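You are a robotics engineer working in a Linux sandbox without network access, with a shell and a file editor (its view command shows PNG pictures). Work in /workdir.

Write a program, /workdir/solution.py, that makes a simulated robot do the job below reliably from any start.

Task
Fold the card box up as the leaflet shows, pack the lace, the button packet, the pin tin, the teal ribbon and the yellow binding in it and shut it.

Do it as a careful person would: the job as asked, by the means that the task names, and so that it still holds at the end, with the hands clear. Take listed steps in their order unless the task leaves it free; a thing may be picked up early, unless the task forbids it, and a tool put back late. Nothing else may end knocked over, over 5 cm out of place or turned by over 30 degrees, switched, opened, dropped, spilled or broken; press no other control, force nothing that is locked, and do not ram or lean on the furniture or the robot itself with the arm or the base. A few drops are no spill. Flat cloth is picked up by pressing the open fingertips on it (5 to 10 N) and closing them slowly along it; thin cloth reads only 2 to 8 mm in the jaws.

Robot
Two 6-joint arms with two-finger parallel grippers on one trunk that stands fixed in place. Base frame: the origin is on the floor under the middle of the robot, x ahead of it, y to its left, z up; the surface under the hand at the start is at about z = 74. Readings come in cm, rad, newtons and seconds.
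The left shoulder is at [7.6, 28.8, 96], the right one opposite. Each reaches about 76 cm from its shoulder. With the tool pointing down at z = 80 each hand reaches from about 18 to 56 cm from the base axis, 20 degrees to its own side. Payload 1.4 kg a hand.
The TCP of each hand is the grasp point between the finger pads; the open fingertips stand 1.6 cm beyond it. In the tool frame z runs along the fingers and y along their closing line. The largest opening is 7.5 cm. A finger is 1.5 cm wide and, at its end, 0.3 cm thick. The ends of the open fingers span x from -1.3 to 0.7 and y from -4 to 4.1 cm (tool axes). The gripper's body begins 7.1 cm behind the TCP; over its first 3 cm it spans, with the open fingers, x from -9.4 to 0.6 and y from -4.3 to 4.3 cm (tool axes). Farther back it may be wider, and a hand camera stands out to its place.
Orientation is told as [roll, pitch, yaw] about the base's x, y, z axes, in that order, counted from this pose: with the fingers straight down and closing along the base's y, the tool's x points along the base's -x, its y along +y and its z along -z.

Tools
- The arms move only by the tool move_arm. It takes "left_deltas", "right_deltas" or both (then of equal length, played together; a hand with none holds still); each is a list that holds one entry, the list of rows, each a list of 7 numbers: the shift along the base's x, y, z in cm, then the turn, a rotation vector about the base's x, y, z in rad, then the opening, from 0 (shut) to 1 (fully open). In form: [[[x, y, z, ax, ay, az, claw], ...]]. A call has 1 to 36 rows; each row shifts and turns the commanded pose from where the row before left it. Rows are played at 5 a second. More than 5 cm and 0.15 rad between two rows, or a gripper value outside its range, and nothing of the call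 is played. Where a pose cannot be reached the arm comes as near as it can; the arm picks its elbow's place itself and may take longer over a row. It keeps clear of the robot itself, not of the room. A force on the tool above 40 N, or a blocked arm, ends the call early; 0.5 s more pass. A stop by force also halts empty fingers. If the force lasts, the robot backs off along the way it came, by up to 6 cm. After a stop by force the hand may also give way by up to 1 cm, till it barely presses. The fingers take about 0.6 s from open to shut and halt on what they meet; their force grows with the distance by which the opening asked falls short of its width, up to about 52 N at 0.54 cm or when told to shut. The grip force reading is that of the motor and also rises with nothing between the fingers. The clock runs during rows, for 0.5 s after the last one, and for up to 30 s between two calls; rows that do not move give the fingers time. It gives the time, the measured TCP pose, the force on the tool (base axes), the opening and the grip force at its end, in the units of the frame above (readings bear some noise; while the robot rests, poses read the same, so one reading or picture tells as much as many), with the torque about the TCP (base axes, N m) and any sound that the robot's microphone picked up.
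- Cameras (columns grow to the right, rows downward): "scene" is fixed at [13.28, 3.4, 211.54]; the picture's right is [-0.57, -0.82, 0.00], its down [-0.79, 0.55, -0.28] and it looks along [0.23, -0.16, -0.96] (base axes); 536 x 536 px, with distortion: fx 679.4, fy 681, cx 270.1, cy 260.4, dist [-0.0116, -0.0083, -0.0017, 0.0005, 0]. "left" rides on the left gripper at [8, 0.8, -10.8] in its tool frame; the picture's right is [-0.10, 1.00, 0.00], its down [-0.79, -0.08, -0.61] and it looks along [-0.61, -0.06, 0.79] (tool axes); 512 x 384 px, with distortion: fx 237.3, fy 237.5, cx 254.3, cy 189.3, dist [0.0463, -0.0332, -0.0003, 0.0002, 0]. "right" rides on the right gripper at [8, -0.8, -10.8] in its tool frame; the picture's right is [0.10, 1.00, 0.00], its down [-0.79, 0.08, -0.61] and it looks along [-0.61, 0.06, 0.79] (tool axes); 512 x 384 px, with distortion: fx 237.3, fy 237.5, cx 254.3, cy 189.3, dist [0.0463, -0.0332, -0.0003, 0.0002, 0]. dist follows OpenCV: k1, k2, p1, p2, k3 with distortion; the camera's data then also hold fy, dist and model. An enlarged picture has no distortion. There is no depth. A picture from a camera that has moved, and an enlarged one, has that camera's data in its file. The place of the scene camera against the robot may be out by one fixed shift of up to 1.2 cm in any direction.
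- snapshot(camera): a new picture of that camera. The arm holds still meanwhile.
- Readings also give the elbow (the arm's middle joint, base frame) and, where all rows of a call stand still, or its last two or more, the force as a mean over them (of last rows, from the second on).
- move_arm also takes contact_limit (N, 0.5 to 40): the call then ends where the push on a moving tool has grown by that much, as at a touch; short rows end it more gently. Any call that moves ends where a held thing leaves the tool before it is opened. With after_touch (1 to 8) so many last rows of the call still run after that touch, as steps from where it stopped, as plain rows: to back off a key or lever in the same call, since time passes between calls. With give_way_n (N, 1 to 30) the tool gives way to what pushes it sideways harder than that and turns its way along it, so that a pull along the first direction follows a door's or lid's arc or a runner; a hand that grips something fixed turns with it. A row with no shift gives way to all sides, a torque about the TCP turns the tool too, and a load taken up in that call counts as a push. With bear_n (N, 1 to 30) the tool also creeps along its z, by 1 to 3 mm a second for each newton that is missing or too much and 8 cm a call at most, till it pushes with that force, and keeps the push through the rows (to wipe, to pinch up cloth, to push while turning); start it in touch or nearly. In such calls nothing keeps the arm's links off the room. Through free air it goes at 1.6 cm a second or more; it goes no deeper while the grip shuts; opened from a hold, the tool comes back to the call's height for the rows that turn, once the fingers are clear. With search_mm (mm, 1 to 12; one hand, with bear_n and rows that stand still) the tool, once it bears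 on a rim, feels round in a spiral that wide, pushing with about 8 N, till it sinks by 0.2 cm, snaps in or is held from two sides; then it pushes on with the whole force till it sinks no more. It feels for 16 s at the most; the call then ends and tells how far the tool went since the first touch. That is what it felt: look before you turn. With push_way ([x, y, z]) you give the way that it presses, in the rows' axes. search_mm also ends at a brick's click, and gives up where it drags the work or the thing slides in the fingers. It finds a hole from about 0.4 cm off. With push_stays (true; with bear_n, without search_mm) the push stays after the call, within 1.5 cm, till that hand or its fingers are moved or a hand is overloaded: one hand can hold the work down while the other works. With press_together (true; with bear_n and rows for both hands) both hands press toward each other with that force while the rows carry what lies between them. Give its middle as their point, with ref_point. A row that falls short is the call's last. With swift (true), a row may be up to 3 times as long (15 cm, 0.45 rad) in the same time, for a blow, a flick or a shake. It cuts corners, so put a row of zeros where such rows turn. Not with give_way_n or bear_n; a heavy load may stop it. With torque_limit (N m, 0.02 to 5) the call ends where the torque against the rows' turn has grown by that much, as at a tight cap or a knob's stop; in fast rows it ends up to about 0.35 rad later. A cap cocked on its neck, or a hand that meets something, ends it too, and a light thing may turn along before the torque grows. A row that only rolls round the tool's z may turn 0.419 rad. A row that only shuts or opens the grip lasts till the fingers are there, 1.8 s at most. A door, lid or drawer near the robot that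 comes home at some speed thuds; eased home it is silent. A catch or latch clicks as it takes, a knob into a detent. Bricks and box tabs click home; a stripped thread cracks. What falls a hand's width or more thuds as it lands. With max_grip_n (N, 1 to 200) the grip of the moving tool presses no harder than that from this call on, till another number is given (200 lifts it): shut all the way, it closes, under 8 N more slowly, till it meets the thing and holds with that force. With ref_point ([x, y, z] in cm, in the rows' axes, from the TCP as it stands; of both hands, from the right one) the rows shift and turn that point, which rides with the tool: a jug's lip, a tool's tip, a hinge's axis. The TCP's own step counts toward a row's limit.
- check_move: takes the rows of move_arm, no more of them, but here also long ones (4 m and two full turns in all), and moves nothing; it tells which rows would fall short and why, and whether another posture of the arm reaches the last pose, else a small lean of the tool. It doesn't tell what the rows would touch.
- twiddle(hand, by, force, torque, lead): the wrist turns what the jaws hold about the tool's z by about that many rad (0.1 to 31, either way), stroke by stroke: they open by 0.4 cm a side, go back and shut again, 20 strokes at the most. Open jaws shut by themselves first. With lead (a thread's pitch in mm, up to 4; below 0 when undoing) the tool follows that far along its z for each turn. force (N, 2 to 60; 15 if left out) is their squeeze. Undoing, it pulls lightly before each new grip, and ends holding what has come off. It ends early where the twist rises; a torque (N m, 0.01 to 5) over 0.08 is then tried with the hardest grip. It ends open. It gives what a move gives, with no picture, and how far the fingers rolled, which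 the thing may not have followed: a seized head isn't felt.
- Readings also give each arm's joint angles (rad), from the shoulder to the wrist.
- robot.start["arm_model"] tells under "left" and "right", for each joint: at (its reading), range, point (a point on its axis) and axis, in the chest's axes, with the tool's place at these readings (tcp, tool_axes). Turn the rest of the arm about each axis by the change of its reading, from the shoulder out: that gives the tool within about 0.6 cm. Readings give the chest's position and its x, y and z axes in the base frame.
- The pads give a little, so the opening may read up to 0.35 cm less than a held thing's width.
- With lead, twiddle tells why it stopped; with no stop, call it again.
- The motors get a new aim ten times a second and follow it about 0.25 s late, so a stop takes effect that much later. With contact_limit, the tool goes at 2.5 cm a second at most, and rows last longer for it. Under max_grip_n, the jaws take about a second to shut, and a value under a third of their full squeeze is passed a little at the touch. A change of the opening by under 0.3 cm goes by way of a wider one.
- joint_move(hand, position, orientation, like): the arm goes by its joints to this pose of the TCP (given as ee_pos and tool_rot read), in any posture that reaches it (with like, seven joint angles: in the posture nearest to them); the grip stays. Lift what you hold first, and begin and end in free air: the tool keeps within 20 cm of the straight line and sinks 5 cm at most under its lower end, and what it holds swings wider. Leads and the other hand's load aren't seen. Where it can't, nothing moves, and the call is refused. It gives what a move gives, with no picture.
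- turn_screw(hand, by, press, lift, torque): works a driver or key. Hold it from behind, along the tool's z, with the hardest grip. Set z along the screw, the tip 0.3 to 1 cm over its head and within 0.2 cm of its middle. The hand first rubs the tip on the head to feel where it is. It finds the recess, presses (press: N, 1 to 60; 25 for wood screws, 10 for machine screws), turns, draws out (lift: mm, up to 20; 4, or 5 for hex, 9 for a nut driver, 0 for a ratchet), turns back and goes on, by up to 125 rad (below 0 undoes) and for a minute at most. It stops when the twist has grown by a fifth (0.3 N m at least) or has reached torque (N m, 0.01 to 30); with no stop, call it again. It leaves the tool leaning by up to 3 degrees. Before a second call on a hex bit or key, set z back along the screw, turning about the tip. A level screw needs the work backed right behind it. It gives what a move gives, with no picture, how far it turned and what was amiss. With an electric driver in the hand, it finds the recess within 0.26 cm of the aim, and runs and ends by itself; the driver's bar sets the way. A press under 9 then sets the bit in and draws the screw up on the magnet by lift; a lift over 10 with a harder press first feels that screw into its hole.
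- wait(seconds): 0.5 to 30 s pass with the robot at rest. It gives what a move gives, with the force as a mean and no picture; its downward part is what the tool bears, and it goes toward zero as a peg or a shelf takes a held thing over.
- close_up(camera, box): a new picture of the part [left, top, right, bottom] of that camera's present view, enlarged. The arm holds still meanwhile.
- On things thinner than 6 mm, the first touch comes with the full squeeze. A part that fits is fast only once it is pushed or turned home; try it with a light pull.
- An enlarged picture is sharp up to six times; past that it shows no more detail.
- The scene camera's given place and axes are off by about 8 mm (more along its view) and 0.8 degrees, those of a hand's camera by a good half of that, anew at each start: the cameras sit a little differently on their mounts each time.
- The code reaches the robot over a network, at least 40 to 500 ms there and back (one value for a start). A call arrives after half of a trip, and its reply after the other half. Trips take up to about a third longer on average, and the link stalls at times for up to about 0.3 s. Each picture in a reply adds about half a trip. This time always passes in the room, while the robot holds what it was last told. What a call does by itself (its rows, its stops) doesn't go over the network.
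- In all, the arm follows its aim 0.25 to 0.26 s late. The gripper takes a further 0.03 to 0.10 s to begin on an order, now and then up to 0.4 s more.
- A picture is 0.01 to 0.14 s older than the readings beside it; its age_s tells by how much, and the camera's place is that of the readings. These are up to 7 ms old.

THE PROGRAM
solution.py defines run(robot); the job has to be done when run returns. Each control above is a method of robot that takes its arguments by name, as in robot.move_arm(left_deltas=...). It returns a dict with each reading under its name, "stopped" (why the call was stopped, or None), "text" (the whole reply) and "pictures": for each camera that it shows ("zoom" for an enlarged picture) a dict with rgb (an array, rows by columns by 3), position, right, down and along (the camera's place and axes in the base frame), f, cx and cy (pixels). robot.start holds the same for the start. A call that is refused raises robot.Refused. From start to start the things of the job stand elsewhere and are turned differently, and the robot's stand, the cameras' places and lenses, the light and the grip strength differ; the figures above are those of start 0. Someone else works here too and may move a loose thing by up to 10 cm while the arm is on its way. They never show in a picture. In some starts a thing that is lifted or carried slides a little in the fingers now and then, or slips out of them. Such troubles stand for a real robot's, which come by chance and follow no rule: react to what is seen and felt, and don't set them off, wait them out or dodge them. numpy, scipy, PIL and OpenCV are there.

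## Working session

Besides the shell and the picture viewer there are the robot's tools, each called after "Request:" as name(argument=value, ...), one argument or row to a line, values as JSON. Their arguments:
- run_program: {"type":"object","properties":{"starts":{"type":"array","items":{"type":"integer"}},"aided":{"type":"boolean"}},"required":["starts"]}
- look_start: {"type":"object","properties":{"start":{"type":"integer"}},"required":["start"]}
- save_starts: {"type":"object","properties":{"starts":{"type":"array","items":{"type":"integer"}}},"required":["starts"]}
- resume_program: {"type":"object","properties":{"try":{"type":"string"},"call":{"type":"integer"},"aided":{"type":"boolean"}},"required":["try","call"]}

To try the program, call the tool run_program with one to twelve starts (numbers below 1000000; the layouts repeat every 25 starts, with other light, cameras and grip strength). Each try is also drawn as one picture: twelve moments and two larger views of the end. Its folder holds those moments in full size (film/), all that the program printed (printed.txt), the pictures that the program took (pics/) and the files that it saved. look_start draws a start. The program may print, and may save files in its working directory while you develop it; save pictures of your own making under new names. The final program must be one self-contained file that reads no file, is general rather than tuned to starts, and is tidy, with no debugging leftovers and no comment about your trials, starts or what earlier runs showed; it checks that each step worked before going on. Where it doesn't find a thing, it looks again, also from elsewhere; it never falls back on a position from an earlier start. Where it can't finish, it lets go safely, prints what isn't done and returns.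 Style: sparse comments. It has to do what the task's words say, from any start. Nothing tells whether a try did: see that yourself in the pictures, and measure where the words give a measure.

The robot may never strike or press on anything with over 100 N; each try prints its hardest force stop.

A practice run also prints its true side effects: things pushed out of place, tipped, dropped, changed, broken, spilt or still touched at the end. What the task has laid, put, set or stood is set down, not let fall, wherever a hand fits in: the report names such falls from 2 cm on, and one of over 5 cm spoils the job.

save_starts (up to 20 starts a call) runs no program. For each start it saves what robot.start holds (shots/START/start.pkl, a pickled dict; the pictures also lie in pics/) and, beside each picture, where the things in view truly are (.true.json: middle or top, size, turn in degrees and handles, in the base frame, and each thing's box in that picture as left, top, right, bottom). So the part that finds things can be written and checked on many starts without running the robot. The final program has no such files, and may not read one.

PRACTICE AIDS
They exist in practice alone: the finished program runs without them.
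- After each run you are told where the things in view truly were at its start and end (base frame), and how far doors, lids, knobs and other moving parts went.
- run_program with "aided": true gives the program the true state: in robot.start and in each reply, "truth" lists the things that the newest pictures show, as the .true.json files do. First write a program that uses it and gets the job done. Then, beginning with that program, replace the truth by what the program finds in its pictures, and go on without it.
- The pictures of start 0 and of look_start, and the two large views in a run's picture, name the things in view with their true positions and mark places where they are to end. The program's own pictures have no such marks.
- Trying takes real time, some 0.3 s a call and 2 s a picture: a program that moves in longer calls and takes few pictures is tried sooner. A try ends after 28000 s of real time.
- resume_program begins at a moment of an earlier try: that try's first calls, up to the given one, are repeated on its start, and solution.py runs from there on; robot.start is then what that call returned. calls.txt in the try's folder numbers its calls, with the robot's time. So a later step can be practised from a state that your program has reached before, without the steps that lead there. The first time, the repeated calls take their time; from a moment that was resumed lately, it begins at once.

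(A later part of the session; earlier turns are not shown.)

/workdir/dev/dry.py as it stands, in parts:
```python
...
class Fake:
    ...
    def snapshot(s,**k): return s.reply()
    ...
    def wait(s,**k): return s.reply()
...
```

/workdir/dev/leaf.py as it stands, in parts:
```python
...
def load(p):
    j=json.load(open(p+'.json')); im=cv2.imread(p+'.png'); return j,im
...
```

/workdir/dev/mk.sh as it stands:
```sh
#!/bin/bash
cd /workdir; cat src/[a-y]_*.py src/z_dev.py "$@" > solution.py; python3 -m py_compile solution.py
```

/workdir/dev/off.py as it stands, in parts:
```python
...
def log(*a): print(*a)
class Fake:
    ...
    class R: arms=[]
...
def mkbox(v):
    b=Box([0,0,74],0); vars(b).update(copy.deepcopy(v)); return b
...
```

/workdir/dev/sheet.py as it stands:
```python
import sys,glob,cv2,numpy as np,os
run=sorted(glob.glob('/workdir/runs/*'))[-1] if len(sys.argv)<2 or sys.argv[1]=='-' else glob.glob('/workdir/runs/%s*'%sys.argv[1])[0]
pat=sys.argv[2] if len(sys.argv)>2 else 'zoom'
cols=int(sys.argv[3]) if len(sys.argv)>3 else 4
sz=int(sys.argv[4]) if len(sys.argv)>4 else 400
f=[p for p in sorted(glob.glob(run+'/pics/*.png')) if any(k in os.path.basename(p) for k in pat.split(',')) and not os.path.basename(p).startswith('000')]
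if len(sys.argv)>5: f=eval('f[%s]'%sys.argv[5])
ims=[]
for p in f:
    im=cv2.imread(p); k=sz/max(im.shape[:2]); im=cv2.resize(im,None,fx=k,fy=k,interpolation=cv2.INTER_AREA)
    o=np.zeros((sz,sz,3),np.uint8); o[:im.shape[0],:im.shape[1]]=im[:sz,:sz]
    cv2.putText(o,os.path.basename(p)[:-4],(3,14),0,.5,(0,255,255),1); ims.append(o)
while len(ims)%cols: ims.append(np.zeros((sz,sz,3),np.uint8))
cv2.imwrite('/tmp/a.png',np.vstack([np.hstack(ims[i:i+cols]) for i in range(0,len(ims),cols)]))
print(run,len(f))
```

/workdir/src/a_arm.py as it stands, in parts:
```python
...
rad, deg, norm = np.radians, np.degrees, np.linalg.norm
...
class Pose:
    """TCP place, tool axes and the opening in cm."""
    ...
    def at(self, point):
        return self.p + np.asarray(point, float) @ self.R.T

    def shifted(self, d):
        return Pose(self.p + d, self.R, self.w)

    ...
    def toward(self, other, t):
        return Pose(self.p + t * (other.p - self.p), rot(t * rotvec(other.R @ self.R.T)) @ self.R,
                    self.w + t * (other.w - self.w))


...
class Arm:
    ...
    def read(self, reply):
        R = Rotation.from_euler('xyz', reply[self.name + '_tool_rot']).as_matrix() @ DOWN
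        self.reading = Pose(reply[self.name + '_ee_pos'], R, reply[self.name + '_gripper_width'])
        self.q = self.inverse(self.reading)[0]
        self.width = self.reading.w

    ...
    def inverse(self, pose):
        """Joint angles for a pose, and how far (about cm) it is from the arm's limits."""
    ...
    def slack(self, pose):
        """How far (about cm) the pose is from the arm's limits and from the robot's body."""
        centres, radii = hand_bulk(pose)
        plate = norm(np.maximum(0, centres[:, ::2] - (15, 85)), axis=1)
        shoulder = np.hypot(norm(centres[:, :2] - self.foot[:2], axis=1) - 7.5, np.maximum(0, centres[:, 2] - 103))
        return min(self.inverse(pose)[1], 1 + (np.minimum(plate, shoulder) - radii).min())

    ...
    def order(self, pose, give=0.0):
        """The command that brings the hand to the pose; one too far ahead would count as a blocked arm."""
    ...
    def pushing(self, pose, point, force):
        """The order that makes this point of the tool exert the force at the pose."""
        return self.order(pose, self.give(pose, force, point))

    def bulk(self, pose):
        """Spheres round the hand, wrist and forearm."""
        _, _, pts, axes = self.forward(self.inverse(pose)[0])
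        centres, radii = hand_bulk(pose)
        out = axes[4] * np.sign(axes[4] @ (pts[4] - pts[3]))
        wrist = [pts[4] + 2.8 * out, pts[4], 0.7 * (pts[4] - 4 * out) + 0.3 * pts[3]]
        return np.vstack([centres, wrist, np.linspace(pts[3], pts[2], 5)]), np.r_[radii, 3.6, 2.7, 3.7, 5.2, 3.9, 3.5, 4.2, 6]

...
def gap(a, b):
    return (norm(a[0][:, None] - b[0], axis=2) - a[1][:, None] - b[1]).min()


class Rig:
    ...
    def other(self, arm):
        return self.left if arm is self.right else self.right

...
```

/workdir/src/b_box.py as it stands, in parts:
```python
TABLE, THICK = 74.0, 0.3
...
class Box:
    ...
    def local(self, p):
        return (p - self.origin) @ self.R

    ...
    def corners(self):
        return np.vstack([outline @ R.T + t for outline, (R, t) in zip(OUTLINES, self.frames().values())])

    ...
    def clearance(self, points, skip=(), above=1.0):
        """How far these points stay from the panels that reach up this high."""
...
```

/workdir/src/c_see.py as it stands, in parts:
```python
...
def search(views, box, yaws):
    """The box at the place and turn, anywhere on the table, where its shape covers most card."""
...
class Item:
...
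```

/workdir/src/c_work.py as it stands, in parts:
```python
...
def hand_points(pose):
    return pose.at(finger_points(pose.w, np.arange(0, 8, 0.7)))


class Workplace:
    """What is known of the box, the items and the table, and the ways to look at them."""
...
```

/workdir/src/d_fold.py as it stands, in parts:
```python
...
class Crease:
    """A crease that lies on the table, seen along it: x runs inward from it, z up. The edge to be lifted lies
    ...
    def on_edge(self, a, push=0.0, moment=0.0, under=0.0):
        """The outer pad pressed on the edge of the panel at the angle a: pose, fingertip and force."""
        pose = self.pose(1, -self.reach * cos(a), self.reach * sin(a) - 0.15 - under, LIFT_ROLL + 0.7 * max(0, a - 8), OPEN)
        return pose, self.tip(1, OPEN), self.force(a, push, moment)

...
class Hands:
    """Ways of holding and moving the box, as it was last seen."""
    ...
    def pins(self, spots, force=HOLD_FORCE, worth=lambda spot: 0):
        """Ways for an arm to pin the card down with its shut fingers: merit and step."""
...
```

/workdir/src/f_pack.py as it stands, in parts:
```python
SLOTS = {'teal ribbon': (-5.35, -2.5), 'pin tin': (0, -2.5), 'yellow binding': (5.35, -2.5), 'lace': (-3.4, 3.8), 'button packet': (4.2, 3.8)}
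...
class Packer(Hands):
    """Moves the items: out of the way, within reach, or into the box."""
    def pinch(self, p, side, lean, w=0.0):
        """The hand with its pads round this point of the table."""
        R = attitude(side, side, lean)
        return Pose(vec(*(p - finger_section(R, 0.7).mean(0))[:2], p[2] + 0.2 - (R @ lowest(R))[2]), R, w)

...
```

```bash
cd /workdir && grep -l check_move dev/*.py; grep -h -B2 -A8 check_move $(grep -l check_move dev/*.py | tail -1) | head -50; grep -l "would" runs/*/printed.txt runs/*/log.txt | head -5; grep -n "121\|122\|123\|124\|125" runs/082_start6/calls.txt | head
```

```text
dev/f2.py
dev/h1.py
        rb=[row(B.sent,far),row(far,far)]+[row(far,far.toward(b,1/n))]*(n+3)
        ra=[row(A.sent,A.sent),row(A.sent,a)]+[row(a,a)]*(n+3)
        try: r=robot.check_move(**{A.name+'_deltas':[ra],B.name+'_deltas':[rb]})
        except robot.Refused as e: log('refused',e); continue
        data.append((A.name,vars(a),vars(b),vars(far),r['text']))
        if 0: log(A.name,gap(A.bulk(a),B.bulk(b)),r['text'][:900])
    pickle.dump(data,open('coll.pkl','wb'))
runs/004_start11/printed.txt
runs/006_start14/log.txt
runs/007_start14/log.txt
runs/008_start14/log.txt
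runs/024_start14/log.txt
54:54 122.5 s move_arm
55:55 123.0 s snapshot
121:121 276.7 s move_arm
122:122 278.6 s move_arm
123:123 280.0 s move_arm
124:124 282.0 s move_arm
125:125 283.4 s move_arm
```

```bash
cd /workdir && cat dev/h1.py | head -40; ls runs/*/coll.pkl; python3 -c "
import pickle,glob
d=pickle.load(open(glob.glob('runs/*/coll.pkl')[-1],'rb')); print(len(d)); print(d[0][4][:900]); print(d[3][4][:900])"; sed -n 105,126p runs/082_start6/calls.txt | tr '\n' ' '
```

```text
def run(robot):
    rig=dev_rig(robot,'038',3); rng=np.random.default_rng(1); data=[]
    def rand(arm,c):
        while True:
            p=c+vec(rng.uniform(-12,12),rng.uniform(-12,12),rng.uniform(2,18)); home=bearing(arm.foot-p)
            pose=Pose(p,attitude(home+rng.uniform(-100,100),rng.uniform(0,360),rng.uniform(0,35)),rng.choice([0,7.5]))
            if arm.slack(pose)>2: return pose
    def row(a,b): return [float(x) for x in (*(b.p-a.p),*rotvec(b.R@a.R.T),b.w/7.5)]
    while len(data)<1100:
        c=vec(rng.uniform(32,44),rng.uniform(-15,5),74)
        A,B=[rig.left,rig.right][::rng.choice([-1,1])]
        a,b=rand(A,c),rand(B,c)
        if not -6<gap(A.bulk(a),B.bulk(b))<2: continue
        far=Pose(b.p+vec(-3,-14*B.sign,0),b.R,b.w)
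        if B.slack(far)<1 or gap(A.bulk(a),B.bulk(far))<3: continue
        n=14
        rb=[row(B.sent,far),row(far,far)]+[row(far,far.toward(b,1/n))]*(n+3)
        ra=[row(A.sent,A.sent),row(A.sent,a)]+[row(a,a)]*(n+3)
        try: r=robot.check_move(**{A.name+'_deltas':[ra],B.name+'_deltas':[rb]})
        except robot.Refused as e: log('refused',e); continue
        data.append((A.name,vars(a),vars(b),vars(far),r['text']))
        if 0: log(A.name,gap(A.bulk(a),B.bulk(b)),r['text'][:900])
    pickle.dump(data,open('coll.pkl','wb'))
runs/048_start14/coll.pkl
runs/049_start14/coll.pkl
1100
right hand would fall short: row 10, 11, 12, 13, 14, 15, 16, 17, 18, 19 (row 10: the arm would meet the other arm; short by 0.9 cm and 0.0 rad; another posture of the arm reaches the last pose)
every row is in reach
105 247.5 s move_arm 106 251.6 s move_arm 107 253.3 s move_arm 108 254.7 s move_arm 109 256.4 s move_arm 110 257.9 s move_arm 111 260.7 s move_arm 112 262.4 s move_arm 113 263.7 s move_arm 114 265.4 s move_arm 115 267.2 s move_arm 116 268.9 s move_arm 117 270.4 s move_arm 118 271.8 s move_arm 119 273.4 s move_arm 120 275.0 s move_arm 121 276.7 s move_arm 122 278.6 s move_arm 123 280.0 s move_arm 124 282.0 s move_arm 125 283.4 s move_arm 126 288.5 s move_arm 
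```

```bash
cd /workdir && cat > dev/peek.py <<'E'
def run(robot):
    for c in ('scene','left','right'): r=robot.snapshot(camera=c)
    r=robot.wait(seconds=0.5); log(r['text'])
E
cat dev/peek.py >/dev/null; dev/mk.sh dev/peek.py
cat > /tmp/t5.py <<'E'
import sys,re; sys.path.insert(0,'dev')
from off import *
rig=Rig(Fake(14)); D=pickle.load(open('runs/049_start14/coll.pkl','rb'))
G=[]
for n,a,b,far,text in D:
    A=getattr(rig,n); B=rig.other(A); a,b,far=Pose(**a),Pose(**b),Pose(**far)
    m=re.search(r'\(row (\d+): the arm would meet the other arm',text)
    if m and text.startswith(B.name) and int(m.group(1))>2:
        k=int(m.group(1))-2
        G.append(gap(A.bulk(a),B.bulk(far.toward(b,min(1,(k-0.5)/14)))))
print(len(G),np.percentile(G,[5,25,50,75,90,95,99,100]))
S=pickle.load(open('runs/082_start14/state123.pkl','rb'))
for a,(s,e) in zip(rig.arms,S['arms']): a.error=e; print(deg(e))
box=mkbox(S['box']); c=Crease(box,'far wall',4,1,20,-23.1,0)
class P: pass
P.rig=rig;P.box=box;P.edge=S['edge']; h=Hands(P)
for m,st in h.pins([box.at(10.8,4,THICK)])(rig.right):
    if norm(st[0].R[:,2]-(0.12,0.45,-0.88))<0.03:
        print(m,st[0].R[:,0])
        for a in (0,13,20,32):
            w=c.on_edge(a,8,40 if a else 0)
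            out=[]
            for pa in (w[0],rig.left.pushing(*w)):
                for pb in (st[0],rig.right.order(st[0]),rig.right.pushing(*st)):
                    A,B=rig.left.bulk(pa),rig.right.bulk(pb); d=norm(A[0][:,None]-B[0],axis=2)-A[1][:,None]-B[1]
                    out.append('%.1f%s'%(d.min(),tuple(map(int,np.unravel_index(d.argmin(),d.shape)))))
            print('  ',a,*out)
E
python3 /tmp/t5.py
```

```text
889 [-1.57 -0.81 -0.32  0.16  0.63  1.    1.71  2.63]
[ 0.55  0.04  0.42 -1.16 -0.9   6.12]
[-0.59 -0.38  0.86  0.27  1.54 -0.05]
-2.5666666666666664 [-0.78  0.6   0.2 ]
   0 9.1(5, 17) 9.1(5, 17) 4.3(1, 17) 3.9(1, 17) 4.1(1, 17) -1.2(0, 17)
   13 6.6(18, 24) 6.2(18, 24) 2.9(0, 17) 1.3(1, 17) 1.3(1, 17) 0.7(0, 17)
   20 4.9(1, 17) 4.8(18, 23) 2.4(0, 17) -0.4(0, 17) -0.2(0, 17) 2.3(0, 17)
   32 2.7(0, 17) 2.6(1, 17) 3.2(0, 17) -2.0(0, 17) -2.0(0, 17) 3.5(4, 22)
-2.216666666666667 [-0.99  0.11 -0.08]
   0 8.0(2, 17) 8.0(2, 17) 5.4(2, 17) 3.0(2, 17) 2.9(2, 17) 2.9(0, 17)
   13 5.6(18, 24) 5.3(18, 24) 4.1(18, 25) 1.9(0, 17) 1.5(0, 17) 3.8(18, 24)
   20 4.3(18, 24) 3.9(18, 24) 3.3(18, 24) 1.7(0, 17) 1.1(0, 17) 3.9(18, 24)
   32 3.0(18, 23) 2.6(18, 23) 3.7(4, 23) 2.7(0, 17) 2.2(0, 17) 2.4(4, 23)
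-1.8666666666666667 [-0.84 -0.42 -0.33]
   0 8.1(18, 24) 7.9(18, 24) 5.5(18, 24) 6.2(18, 24) 5.9(18, 24) 3.7(18, 24)
   13 4.5(18, 24) 4.1(18, 24) 2.7(18, 24) 3.4(18, 24) 3.1(18, 24) 2.2(18, 24)
   20 2.9(18, 23) 2.6(18, 23) 1.7(18, 24) 2.2(18, 23) 1.8(18, 23) 2.3(18, 24)
   32 1.0(18, 23) 0.6(18, 23) 2.0(4, 23) 1.8(18, 22) 1.5(18, 22) 0.6(4, 23)
-2.216666666666667 [-0.39 -0.79 -0.46]
   0 7.6(18, 23) 7.4(18, 23) 5.0(18, 23) 5.0(18, 23) 4.8(18, 23) 2.8(18, 23)
   13 3.6(18, 23) 3.3(18, 23) 1.6(18, 24) 1.7(18, 23) 1.4(18, 23) 1.0(18, 24)
   20 1.1(18, 23) 0.8(18, 23) 0.6(18, 24) 0.4(18, 23) -0.0(18, 23) 1.1(18, 23)
   32 -0.8(18, 22) -1.1(18, 22) 0.7(4, 23) -0.4(18, 22) -0.7(18, 22) -1.2(4, 22)
-2.5666666666666664 [ 0.2  -0.88 -0.43]
   0 6.5(18, 22) 6.4(18, 22) 4.0(18, 23) 3.8(18, 22) 3.6(18, 22) 0.8(0, 3)
   13 2.5(18, 23) 2.2(18, 23) 0.7(18, 23) 0.8(18, 23) 0.4(18, 23) -0.2(18, 23)
   20 0.2(18, 22) -0.1(18, 23) -0.8(18, 23) -0.8(18, 22) -1.1(18, 22) -0.2(18, 23)
   32 -2.3(18, 22) -2.6(18, 22) -0.8(4, 22) -1.0(18, 22) -1.3(18, 22) -3.5(4, 22)
```

Request:
resume_program(
  try="082_start6",
  call=122,
  aided=true,
)

```text
start 6: the program ran to its end; ended at 283 s after 4 calls; force stops 0; side effects: none; picture: runs/083_start6/film.png
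truly, at the start (base frame, cm): card box middle [49.2, -11.8, 74.1], turned 12.0 degrees; lace middle [51.3, 34.4, 74.9], turned -86.0 degrees; card box inside top [49.1, -11.7, 74.3], turned 12.0 degrees; button packet middle [71.0, 32.6, 74.9], turned -90.0 degrees; pin tin middle [39.0, -35.6, 74.9], turned 112.0 degrees; teal ribbon middle [61.4, -42.0, 74.9], turned 150.0 degrees; yellow binding middle [65.0, -32.3, 74.9], turned -24.0 degrees; card box left side middle [37.9, -14.2, 74.1], turned to 0.0 degrees (shut 90.0, open 0.0); card box left back ear middle [35.7, -3.9, 74.1], turned to 0.0 degrees (shut 90.0, open 0.0); card box left front ear middle [40.1, -24.7, 74.1], turned to -0.0 degrees (shut 90.0, open 0.0); card box left lid wing middle [34.5, 6.5, 74.1], turned to 0.0 degrees (shut 90.0, open 0.0); card box back wall middle [47.0, -1.5, 74.1], turned to -0.0 degrees (shut 90.0, open 0.0); card box front wall middle [51.4, -22.2, 74.1], turned to -0.0 degrees (shut 90.0, open 0.0); card box wall top middle [51.9, -24.9, 74.1], turned to -0.0 degrees (shut 90.0, open 0.0); card box inner wall middle [52.5, -27.5, 74.1], turned to 0.0 degrees (shut 90.0, open 0.0); card box lid flap middle [42.9, 17.7, 74.1], turned to 0.0 degrees (shut 90.0, open 0.0)
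truly, at the end (base frame, cm): card box middle [36.4, -6.9, 74.1], turned -6.0 degrees; lace middle [51.3, 34.4, 74.9], turned -86.0 degrees; card box inside top [36.4, -6.8, 74.3], turned -6.0 degrees; button packet middle [71.0, 32.6, 74.9], turned -90.0 degrees; pin tin middle [39.0, -35.6, 74.9], turned 112.0 degrees; teal ribbon middle [61.4, -42.0, 74.9], turned 150.0 degrees; yellow binding middle [65.0, -32.3, 74.9], turned -24.0 degrees; card box right side middle [47.5, -8.1, 75.6], turned to 35.5 degrees (shut 90.0, open 0.0); card box right front ear middle [46.3, -18.8, 75.5], turned to 0.0 degrees (shut 90.0, open 0.0); card box back wall middle [37.5, 3.6, 74.2], turned to 0.0 degrees (shut 90.0, open 0.0); card box front wall middle [35.3, -17.5, 74.2], turned to 0.1 degrees (shut 90.0, open 0.0); card box right back ear middle [48.5, 2.4, 75.6], turned to 0.5 degrees (shut 90.0, open 0.0); card box wall top middle [35.0, -20.2, 74.2], turned to -0.0 degrees (shut 90.0, open 0.0); card box left side middle [24.9, -5.7, 74.2], turned to 1.0 degrees (shut 90.0, open 0.0); card box inner wall middle [34.7, -22.9, 74.2], turned to -0.0 degrees (shut 90.0, open 0.0); card box left back ear middle [26.0, 4.7, 74.2], turned to 0.1 degrees (shut 90.0, open 0.0)
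truly, parts that move: card box left side turns from 90 (shut) to 0 (open) degrees: 0 at the start, -1.6 to 5.3 on the way, 1 at the end; card box left back ear turns from 90 (shut) to 0 (open) degrees: 0 at the start, 0 to 0.1 on the way, 0.1 at the end; card box left front ear turns from 90 (shut) to 0 (open) degrees: -0 at the start, -0 to -0 on the way, 0 at the end; card box left lid wing turns from 90 (shut) to 0 (open) degrees: 0 at the start, 0 to 0.2 on the way, 0.1 at the end; card box back wall turns from 90 (shut) to 0 (open) degrees: -0 at the start, -0 to 8.9 on the way, 0 at the end; card box front wall turns from 90 (shut) to 0 (open) degrees: -0 at the start, -0 to 0.1 on the way, 0.1 at the end; card box wall top turns from 90 (shut) to 0 (open) degrees: -0 at the start, -0 to -0 on the way, -0 at the end; card box inner wall turns from 90 (shut) to 0 (open) degrees: 0 at the start, 0 to 0 on the way, -0 at the end
```

```bash
cd /workdir && python3 dev/sheet.py 083 scene,left,right 3 530; cat runs/083_start6/log.txt | grep -i "joint\|ee_pos\|rot"
```

```text
/workdir/runs/083_start6 3
left_ee_pos: [39.34, -6.52, 76.29]
left_tool_rot: [-0.463, 0.174, 0.257]
left_joint angles: [0.627, 0.972, 0.0, 1.405, 0.49, 1.154, 0.981]
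right_ee_pos: [45.35, -12.89, 79.42]
right_tool_rot: [-0.119, -0.482, 1.512]
right_joint angles: [0.347, 0.593, 0.0, 1.843, 0.386, 1.185, -1.072]
```

View /tmp/a.png

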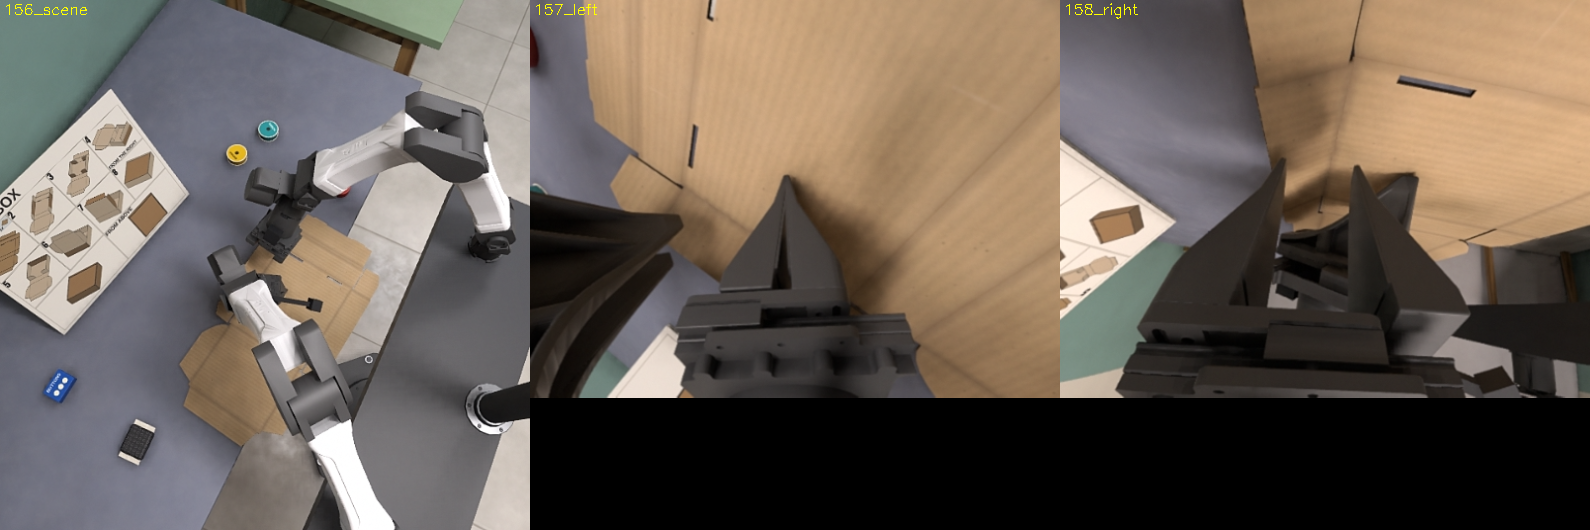

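```bash
cd /workdir && cat > /tmp/t6.py <<'E'
import sys,re; sys.path.insert(0,'dev')
from off import *
rig=Rig(Fake(6)); S=pickle.load(open('runs/082_start6/state83.pkl','rb'))
for a,(s,e) in zip(rig.arms,S['arms']): a.error=e
rig.left.read({'left_ee_pos':[39.34, -6.52, 76.29],'left_tool_rot':[-0.463, 0.174, 0.257],'left_gripper_width':0})
b=Box((36.4,-6.9),-6); b.angle['far wall']=65
p=rig.left.pose
print(b.local(p.at([(x,y,-6.9) for x in (-9.4,0.6) for y in (-4.3,4.3)])))
print(b.clearance(hand_points(p)), b.clearance(p.at([(x,y,-6.9) for x in np.linspace(-9.4,0.6,6) for y in np.linspace(-4.3,4.3,5)])))
E
python3 /tmp/t6.py
```

```text
[[13.39  4.68  8.01]
 [ 9.5  11.48  4.47]
 [ 4.47  0.61 10.  ]
 [ 0.58  7.41  6.46]]
1.5006111796441512 1.2135044897657947
```

```bash
cd /workdir && cut -c1-170 runs/082_start0/log.txt | grep -v '^  cal\|   touch\|^up\|^press\|^  \.\|^pin\|^touch\|^slide \|^ear\|^pair\|^sighted\|^slid' 
```

```text
== found | call 35 t60 cpu6 (48.7 -11.3 39) 
   seen teal ribbon [ 0.1  -0.18] 
low r tip [-21.83  -7.21   0.04] F [ 1.16 -1.17 -8.3 ] w7.46 lag0.03 0.8 (48.7 -11.3 39) 
  picked teal ribbon 4.90 of 5.0, level 0.04
put r tip [-26.87 -12.29   0.18] F [ 0.04 -0.28 -0.87] w4.90 lag0.01 0.1 (48.7 -11.3 39) 
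   look1 mis 0.00 off [ 0.25 -0.26] -0.9 
== cleared teal ribbon | call 68 t103 cpu8 (48.7 -11.3 39) 
   seen lace [-0.07  0.44] 0
low l tip [25.82 27.81 -0.03] F [ 0.72 -0.4  -3.11] w7.49 lag0.02 0.7 (48.7 -11.3 39) 
  picked lace 4.97 of 5.0, level -0.03
put l tip [31.   30.63  0.  ] F [ 0.09 -0.06 -0.35] w4.97 lag0.00 0.1 (48.7 -11.3 39) 
   look2 mis 0.00 off [ 0.25 -0.26] -0.9 
== cleared lace | call 100 t146 cpu10 (48.7 -11.3 39) 
== slid | call 115 t176 cpu12 (41.3 -7.6 14) 
== slid | call 130 t202 cpu15 (39.7 -8.1 4) 
== slid | call 145 t229 cpu19 (38.9 -8.0 2) 
   look3 mis 0.00 off [ 0.19 -0.2 ] 0.2 
== calibrated | call 185 t318 cpu34 (38.9 -8.0 2) 
NOTE ['left hand out of reach, approached as far as the arm can: row 29 (row 29: the arm would meet the other arm; short by 0.7 cm and 0.017 rad)']
   look4 mis 0.00 off [ 0.14 -0.25] -0.2 
== wall far wall | call 240 t433 cpu38 (38.9 -8.0 3) nW1? fW80? fF-14 fB-14? fw1
   look5 mis 0.00 off [ 0.21 -0.15] -0.0 
== wall near wall | call 273 t493 cpu45 (39.0 -8.0 3) nW89? fW80? nF-34 fF-14 nB-36? fB-14? fw1
   look6 mis 0.00 off [ 0.21 -0.1 ] -0.2 
== fold_ear far back ear | call 302 t552 cpu47 (39.0 -8.0 3) nW89 fW74? nF-34 fF-14 nB-36? fB83? fw1?
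   look7 mis 0.00 off [ 0.16 -0.15] -0.0 
== fold_ear near back ear | call 329 t602 cpu50 (39.0 -8.0 3) nW82? fW74? nF-34 fF-14 nB85? fB83? fw1
   look8 mis 0.00 off [ 0.16 -0.2 ] 0.1 nF+5
== fold_ear near front ear | call 356 t661 cpu53 (39.0 -8.0 3) nW74? fW74? nF83 fF-14 nB85? fB83? fw1
   look9 mis 0.00 off [ 0.16 -0.2 ] 0.1 nW+6 nF+5 fF+20
== fold_ear far front ear | call 383 t723 cpu55 (39.0 -8.0 3) nW74 fW71? nF83 fF79 nB85? fB83? fw1?
took l tip [-8.95  4.89  4.16] F [-0.35  0.22  0.65] w0.33 lag0.03 0.2 (39.1 -8.0 3) F0
tipped l tip [-8.86  2.64  9.98] F [-0.85 -2.62  4.97] w0.25 lag0.07 3.6 (39.1 -8.9 3 tilt(27, 77.9)) F27
   look10 mis 0.00 off [ 0.44 -0.2 ] -0.0 nF+8 F-6 T+12
   look11 mis 0.00 off [ 0.46 -0.2 ] -0.2 nF+8 T+5
== raise_front front | call 432 t802 cpu59 (39.0 -8.0 3) nW86 fW71? nF83 fF79 nB85? fB83? F45 T1 I1 fw1?
stand r tip [ 9.13 -5.05  3.28] F [-2.73  0.38  0.59] w3.53 lag0.07 2.1 (39.0 -8.0 3) fW92
   look12 mis 0.00 off [ 0.46 -0.2 ] -0.2 nF+8 F-8 T+17
== stand_wall far wall | call 447 t832 cpu62 (39.0 -8.0 3) nW86? fW85? nF83 fF81? nB85 fB83? F44 T1 I1 fw1
squeeze r tip [-5.03 -8.02  0.46] F [ 0.52 -0.4   4.49] w0.82 lag0.02 0.8 (39.0 -8.0 3 tilt(1, 74.2)) F90 T69 I111
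NOTE ['heard: click, click']
push 6 r tip [ 6.45 -8.22  5.53] F [-1.28  0.71 -7.42] w0.94 lag0.06 2.2 (40.0 -8.5 7) F90 T80 I100
   look13 mis 0.00 off [ 0.24 -0.2 ] 0.3 T-10 I-78
== lock_front front | call 476 t877 cpu64 (40.0 -8.5 7) nW90 fW89? nF90 fF90 nB85? fB83? F90 T80 I99 fw1?
took r tip [-9.07 -5.41  4.15] F [-0.07  0.66 -0.64] w0.33 lag0.04 0.3 (40.0 -8.6 8) B-0 L0
tipped r tip [-8.88 -2.06 12.2 ] F [-1.25  5.06  8.21] w0.34 lag0.07 3.4 (39.3 -6.5 5 tilt(37, 79.5)) B34 L4
raised l tip [ 0.31 -0.55 17.52] F [ 0.38 -0.47 -2.58] w4.00 lag0.03 1.3 (39.8 -8.4 7) B90 L33
   look14 mis 0.00 off [ 0.34 -0.2 ] -0.3 
== raise_back back | call 507 t946 cpu67 (39.8 -8.5 7) nW90? fW89? nF90 fF90 nB85? fB83? F90 T80 I99 B37? L12 fw1 fl1
grip l tip [-10.96  19.28  12.71] F [ 0.72 -0.91 -1.33] w0.18 lag0.00 0.1 (39.8 -8.5 7) B37? L12? nw20
twisted l tip [-5.84 21.43 10.68] F [-0.72 -2.2   0.13] w0.25 lag0.09 0.8 (39.9 -8.4 6) B37? L15 nw164
   look15 mis 0.02 off [ 0.44 -0.25] -0.3 nw+5 fl+6
== fold_wing near wing | call 526 t982 cpu69 (39.7 -8.3 7) nW90? fW89? nF90 fF90 nB85? fB83? F90 T80 I99 B37? L7 nw86 fw1 fl-6
grip l tip [11.96 20.36 11.35] F [-0.05 -0.08 -0.08] w0.21 lag0.01 0.1 (39.7 -8.3 7) B37? L7? fw9
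twisted l tip [ 6.68 20.59 11.42] F [-3.27  0.45  2.42] w0.21 lag0.03 0.5 (39.6 -8.2 7) B37? L12 fw161
   look16 mis 0.00 off [ 0.44 -0.1 ] 0.5 fl+6
== fold_wing far wing | call 545 t1020 cpu71 (39.6 -8.2 7) nW90? fW89? nF90 fF90 nB85? fB84? F90 T80 I99 B37? L-4 nw86 fw84 fl-6
grip l tip [ 0.32 26.27 11.24] F [-0.7   0.93  0.13] w0.21 lag0.01 0.3 (39.6 -8.2 7) B37? L-3 fl-2
twisted l tip [ 0.3  22.88 12.99] F [ 0.12  0.75 -0.61] w0.21 lag0.01 0.2 (39.6 -8.2 7) B37? L3 fl108
   look17 mis 0.01 off [ 0.46 -0.5 ] 0.6 L-13 nw+5 fl+6
   look18 mis 0.02 off [ 0.44 -0.25] 0.5 B+11 L-15 nw-5 fl+10
== fold_flap flap | call 569 t1064 cpu74 (39.6 -8.2 7) nW90? fW89? nF90 fF90? nB85 fB83? F90 T80 I99? B33 nw86 fw84 fl54
   seen teal ribbon [-0.58  0.05] 
low r tip [ -7.5  -29.19  -0.13] F [ 1.19 -0.07 -6.07] w7.47 lag0.02 0.7 (39.6 -8.2 7) nW90? fW89? nF90? fF90? nB85 fB83? F90 T80 I99 B33 nw86 fw84 fl54
  picked teal ribbon 4.91 of 5.0, level -0.13
put r tip [-5.47 -3.08  0.3 ] F [-0.07  0.16 -0.1 ] w4.91 lag0.00 0.1 (39.6 -8.2 7) nW90 fW89 nF90? fF90? nB85 fB83 F90 T80 I99 B33 nw86? fw84? fl54
   look19 mis 0.00 off [ 0.49 -0.15] 0.8 fl+5
== pack teal ribbon | call 596 t1099 cpu76 (39.6 -8.3 7) nW90 fW89? nF90? fF90? nB85? fB83? F90 T80 I99 B33 nw86 fw84 fl54
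   seen pin tin [-0.05 -0.58] 
low r tip [ 22.84 -25.07   0.06] F [ 1.74  0.04 -2.65] w7.18 lag0.02 0.8 (39.6 -8.3 7) nW90? fW89 nF90? fF90? nB85? fB83? F90 T80 I99 B33 nw86 fw84 fl54
  picked pin tin 4.62 of 4.8, level 0.06
put r tip [  2.95 -47.09   0.31] F [0.08 0.34 0.06] w4.60 lag0.00 0.2 (39.6 -8.3 7) nW90 fW89 nF90? fF90? nB85 fB83 F90? T80? I99? B33 nw86 fw84 fl54
   look20 mis 0.00 off [ 0.49 -0.15] 0.8 fl+5
== pack pin tin | call 624 t1134 cpu77 (39.6 -8.3 7) nW90 fW89? nF90? fF90? nB85? fB83? F90 T80 I99 B33 nw86 fw84 fl54
   seen pin tin [-0.82 -0.46] 
low r tip [  2.64 -47.13   0.08] F [ 0.73 -0.09 -2.86] w7.19 lag0.02 0.9 (39.6 -8.3 7) nW90 fW89 nF90? fF90? nB85 fB83 F90? T80? I99? B33 nw86 fw84 fl54
  picked pin tin 4.64 of 4.8, level 0.08
put r tip [-0.05 -3.05  0.34] F [-0.08  0.11  0.1 ] w4.64 lag0.01 0.1 (39.6 -8.3 7) nW90 fW89 nF90? fF90? nB85 fB83 F90 T80 I99 B33 nw86? fw84? fl54
   look21 mis 0.00 off [ 0.46 -0.2 ] 0.6 fl+5
== pack pin tin | call 651 t1171 cpu79 (39.6 -8.3 7) nW90 fW89? nF90? fF90? nB85? fB83? F90 T80 I99 B33 nw86 fw84 fl54
   seen yellow binding [-0.27 -0.44] 
low r tip [  6.91 -38.98   0.04] F [ 0.8  -0.   -2.88] w7.46 lag0.02 0.8 (39.6 -8.3 7) nW90? fW89? nF90? fF90? nB85 fB83 F90 T80 I99? B33 nw86 fw84 fl54
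  picked yellow binding 4.89 of 5.0, level 0.04
put r tip [ 5.33 -3.    0.74] F [-0.05  0.19 -0.13] w4.84 lag0.01 0.1 (39.6 -8.3 7) nW90 fW89 nF90? fF90? nB85 fB83 F90 T80 I99 B33 nw86? fw84? fl54
   look22 mis 0.00 off [ 0.46 -0.2 ] 0.6 fl+5
== pack yellow binding | call 677 t1205 cpu80 (39.6 -8.3 7) nW90 fW89? nF90? fF90? nB85? fB83? F90 T80 I99 B33 nw86 fw84 fl54
   seen lace [ 0.42 -0.  ] 1
low l tip [19.06 38.13 -0.26] F [ 0.83  0.01 -3.51] w7.49 lag0.03 1.0 (39.6 -8.3 7) nW90 fW89 nF90? fF90? nB85 fB83? F90 T80 I99 B33? nw86? fw84 fl54
  picked lace 4.96 of 5.0, level -0.26
put l tip [-3.46  3.34  0.47] F [-0.01 -0.06 -0.21] w4.96 lag0.00 0.1 (39.6 -8.3 7) nW89 fW89 nF90? fF90? nB85 fB83 F90 T80 I99 B33 nw86? fw84? fl54?
   look23 mis 0.00 off [0.46 0.2 ] 0.6 L+7 fl+8
== pack lace | call 705 t1248 cpu82 (39.6 -8.3 7) nW89 fW89? nF90? fF90? nB84? fB83? F90 T80 I99 B32 nw86 fw84 fl54
   seen button packet [ 0.13 -0.76] 0
low l tip [24.74 14.25 -0.08] F [ 0.95 -0.52 -1.9 ] w6.39 lag0.01 0.7 (39.6 -8.3 7) nW89 fW89 nF90? fF90? nB84? fB83 F90 T80 I99 B32 nw86? fw84 fl54?
  picked button packet 3.92 of 4.0, level -0.08
put l tip [19.57 38.19 -0.13] F [ 0.25  0.04 -0.56] w3.92 lag0.00 0.2 (39.6 -8.3 7) nW89 fW89 nF90? fF90? nB84 fB83? F90 T80 I99 B32? nw86? fw84 fl54
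   look24 mis 0.01 off [0.41 0.1 ] 0.5 B-5 L+8
== pack button packet | call 734 t1285 cpu84 (39.6 -8.3 7) nW89 fW89? nF90? fF90? nB84? fB83? F90 T80 I99 B32 nw86 fw84 fl54
   seen button packet [ 0.18 -0.29] 0
low l tip [19.17 38.2  -0.23] F [ 0.97  0.13 -3.68] w6.43 lag0.02 1.0 (39.6 -8.3 7) nW89 fW89 nF90? fF90? nB84 fB83? F90 T80 I99 B32? nw86? fw84 fl54
  picked button packet 3.92 of 4.0, level -0.23
  lost or stopped True 3.92
put l tip [18.9  38.14  0.06] F [ 0.36  0.2  -1.06] w3.92 lag0.01 0.3 (39.6 -8.3 7) nW89 fW89 nF90? fF90? nB84 fB83? F90 T80 I99 B32? nw86? fw84 fl54
   look25 mis 0.00 off [0.36 0.1 ] 0.5 B-6 L+9 nw+5
   look26 mis 0.01 off [0.36 0.05] 0.2 T-8 I-8 L+8 fl+9
   look27 mis 0.02 off [0.41 0.2 ] 0.3 L+14 fl+5
== pack button packet | call 770 t1327 cpu88 (39.6 -8.3 7) nW89 fW89? nF90? fF90? nB84 fB83? F90 T80 I99 B32? nw86 fw84 fl54
GIVEN UP pack button packet does not succeed
```

View /workdir/runs/082_start0/film.png

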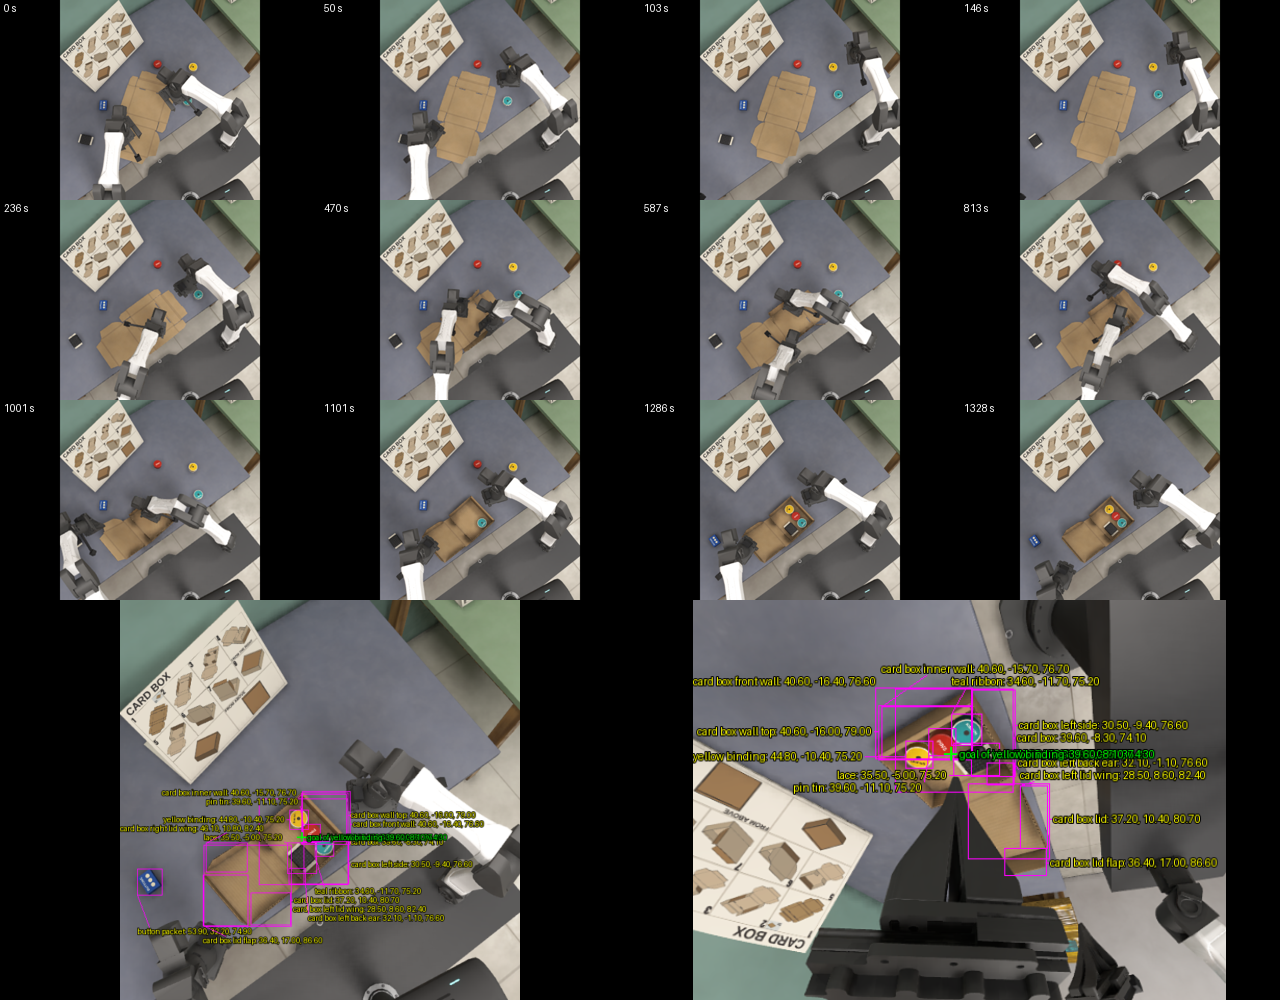

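```bash
cd /workdir && cat >> dev/off.py <<'E'
def restore(run,call):
    d=glob.glob('/workdir/runs/%s*'%run)[0]; S=pickle.load(open('%s/state%d.pkl'%(d,call),'rb'))
    robot=Fake(int(d.split('start')[-1])%25 if int(d.split('start')[-1])%25<20 else 0); robot.start.update(S['reply']); robot.start['arm_model']=S['model']
    place=Workplace(robot); rig=place.rig
    for a,(s,e) in zip(rig.arms,S['arms']): a.sent=Pose(**s); a.error=e
    vars(place.box).update(S['box']); place.items={k:Item(k,*v) for k,v in S['items'].items()}
    place.edge,place.tabs,place.eyes.mounts,place.eyes.colour=S['edge'],S['tabs'],S['mounts'],S['colour']
    rig.safe=max(TABLE+8,place.box.corners()[:,2].max()+2.5)
    return place
E
cat > /tmp/t7.py <<'E'
import sys,re; sys.path.insert(0,'dev')
from off import *
place=restore('082_start0',734); rig=place.rig; box=place.box; pk=Packer(place)
for name in SLOTS:
  for lean in (15,25):
    pose=pk.pinch(box.at(*SLOTS[name],THICK),box.yaw+180,lean)
    for arm in rig.arms: print(name,lean,arm.name,[round(arm.slack(pose.shifted(h*Z)),1) for h in (0,7,12,16,19)],deg(arm.inverse(pose.shifted(16*Z))[0]).round())
print(box.corners()[:,2].max())
E
python3 /tmp/t7.py
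```

```text
teal ribbon 15 left [np.float64(4.0), np.float64(2.8), np.float64(1.3), np.float64(-1.7), np.float64(-2.7)] [ 55.  66.  14.  93. 103.  62.]
teal ribbon 15 right [np.float64(8.0), np.float64(10.8), np.float64(14.6), np.float64(13.0), np.float64(10.7)] [ 33.  12. 103.  51.  96.  25.]
teal ribbon 25 left [np.float64(5.8), np.float64(4.6), np.float64(3.1), np.float64(1.6), np.float64(0.3)] [ 59.  52.  43.  75. 113.  64.]
teal ribbon 25 right [np.float64(6.5), np.float64(8.3), np.float64(12.0), np.float64(15.2), np.float64(14.6)] [ 35.   5. 114.  39. 101.  26.]
pin tin 15 left [np.float64(1.5), np.float64(0.3), np.float64(-1.0), np.float64(-2.4), np.float64(-3.7)] [ 50.  67.  14.  91. 103.  57.]
pin tin 15 right [np.float64(13.3), np.float64(14.6), np.float64(12.8), np.float64(10.9), np.float64(9.3)] [30. 23. 90. 54. 96. 21.]
pin tin 25 left [np.float64(3.7), np.float64(2.5), np.float64(1.1), np.float64(-0.3), np.float64(-1.5)] [ 53.  67.  14.  86. 112.  58.]
pin tin 25 right [np.float64(11.8), np.float64(12.9), np.float64(15.6), np.float64(14.6), np.float64(12.9)] [ 31.  15. 102.  40. 100.  22.]
yellow binding 15 left [np.float64(-1.4), np.float64(-2.5), np.float64(-3.8), np.float64(-5.1), np.float64(-6.3)] [ 46.  69.  14.  88. 102.  52.]
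yellow binding 15 right [np.float64(11.2), np.float64(9.9), np.float64(8.2), np.float64(6.5), np.float64(5.1)] [27. 34. 72. 59. 95. 19.]
yellow binding 25 left [np.float64(1.1), np.float64(0.0), np.float64(-1.3), np.float64(-2.7), np.float64(-3.8)] [ 48.  68.  14.  83. 110.  53.]
yellow binding 25 right [np.float64(15.3), np.float64(13.9), np.float64(12.2), np.float64(10.4), np.float64(8.9)] [28. 25. 88. 44. 99. 19.]
lace 15 left [np.float64(8.6), np.float64(7.3), np.float64(5.7), np.float64(4.1), np.float64(2.7)] [ 50.  42.  60.  70. 103.  56.]
lace 15 right [np.float64(9.1), np.float64(11.7), np.float64(12.7), np.float64(10.8), np.float64(9.2)] [40. 23. 89. 55. 98. 32.]
lace 25 left [np.float64(7.6), np.float64(9.3), np.float64(7.9), np.float64(6.2), np.float64(4.8)] [ 53.  36.  71.  61. 112.  58.]
lace 25 right [np.float64(7.6), np.float64(9.3), np.float64(12.7), np.float64(14.2), np.float64(12.5)] [ 43.  15. 101.  43. 104.  33.]
button packet 15 left [np.float64(4.3), np.float64(3.1), np.float64(1.6), np.float64(0.2), np.float64(-1.8)] [ 42.  62.  23.  85. 101.  49.]
button packet 15 right [np.float64(9.7), np.float64(8.3), np.float64(6.7), np.float64(5.1), np.float64(3.7)] [35. 39. 65. 63. 97. 27.]
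button packet 25 left [np.float64(7.0), np.float64(5.8), np.float64(4.3), np.float64(2.8), np.float64(1.5)] [ 45.  47.  52.  65. 110.  50.]
button packet 25 right [np.float64(13.5), np.float64(12.1), np.float64(10.5), np.float64(8.8), np.float64(7.3)] [ 37.  29.  82.  47. 102.  27.]
88.91177217810986
```

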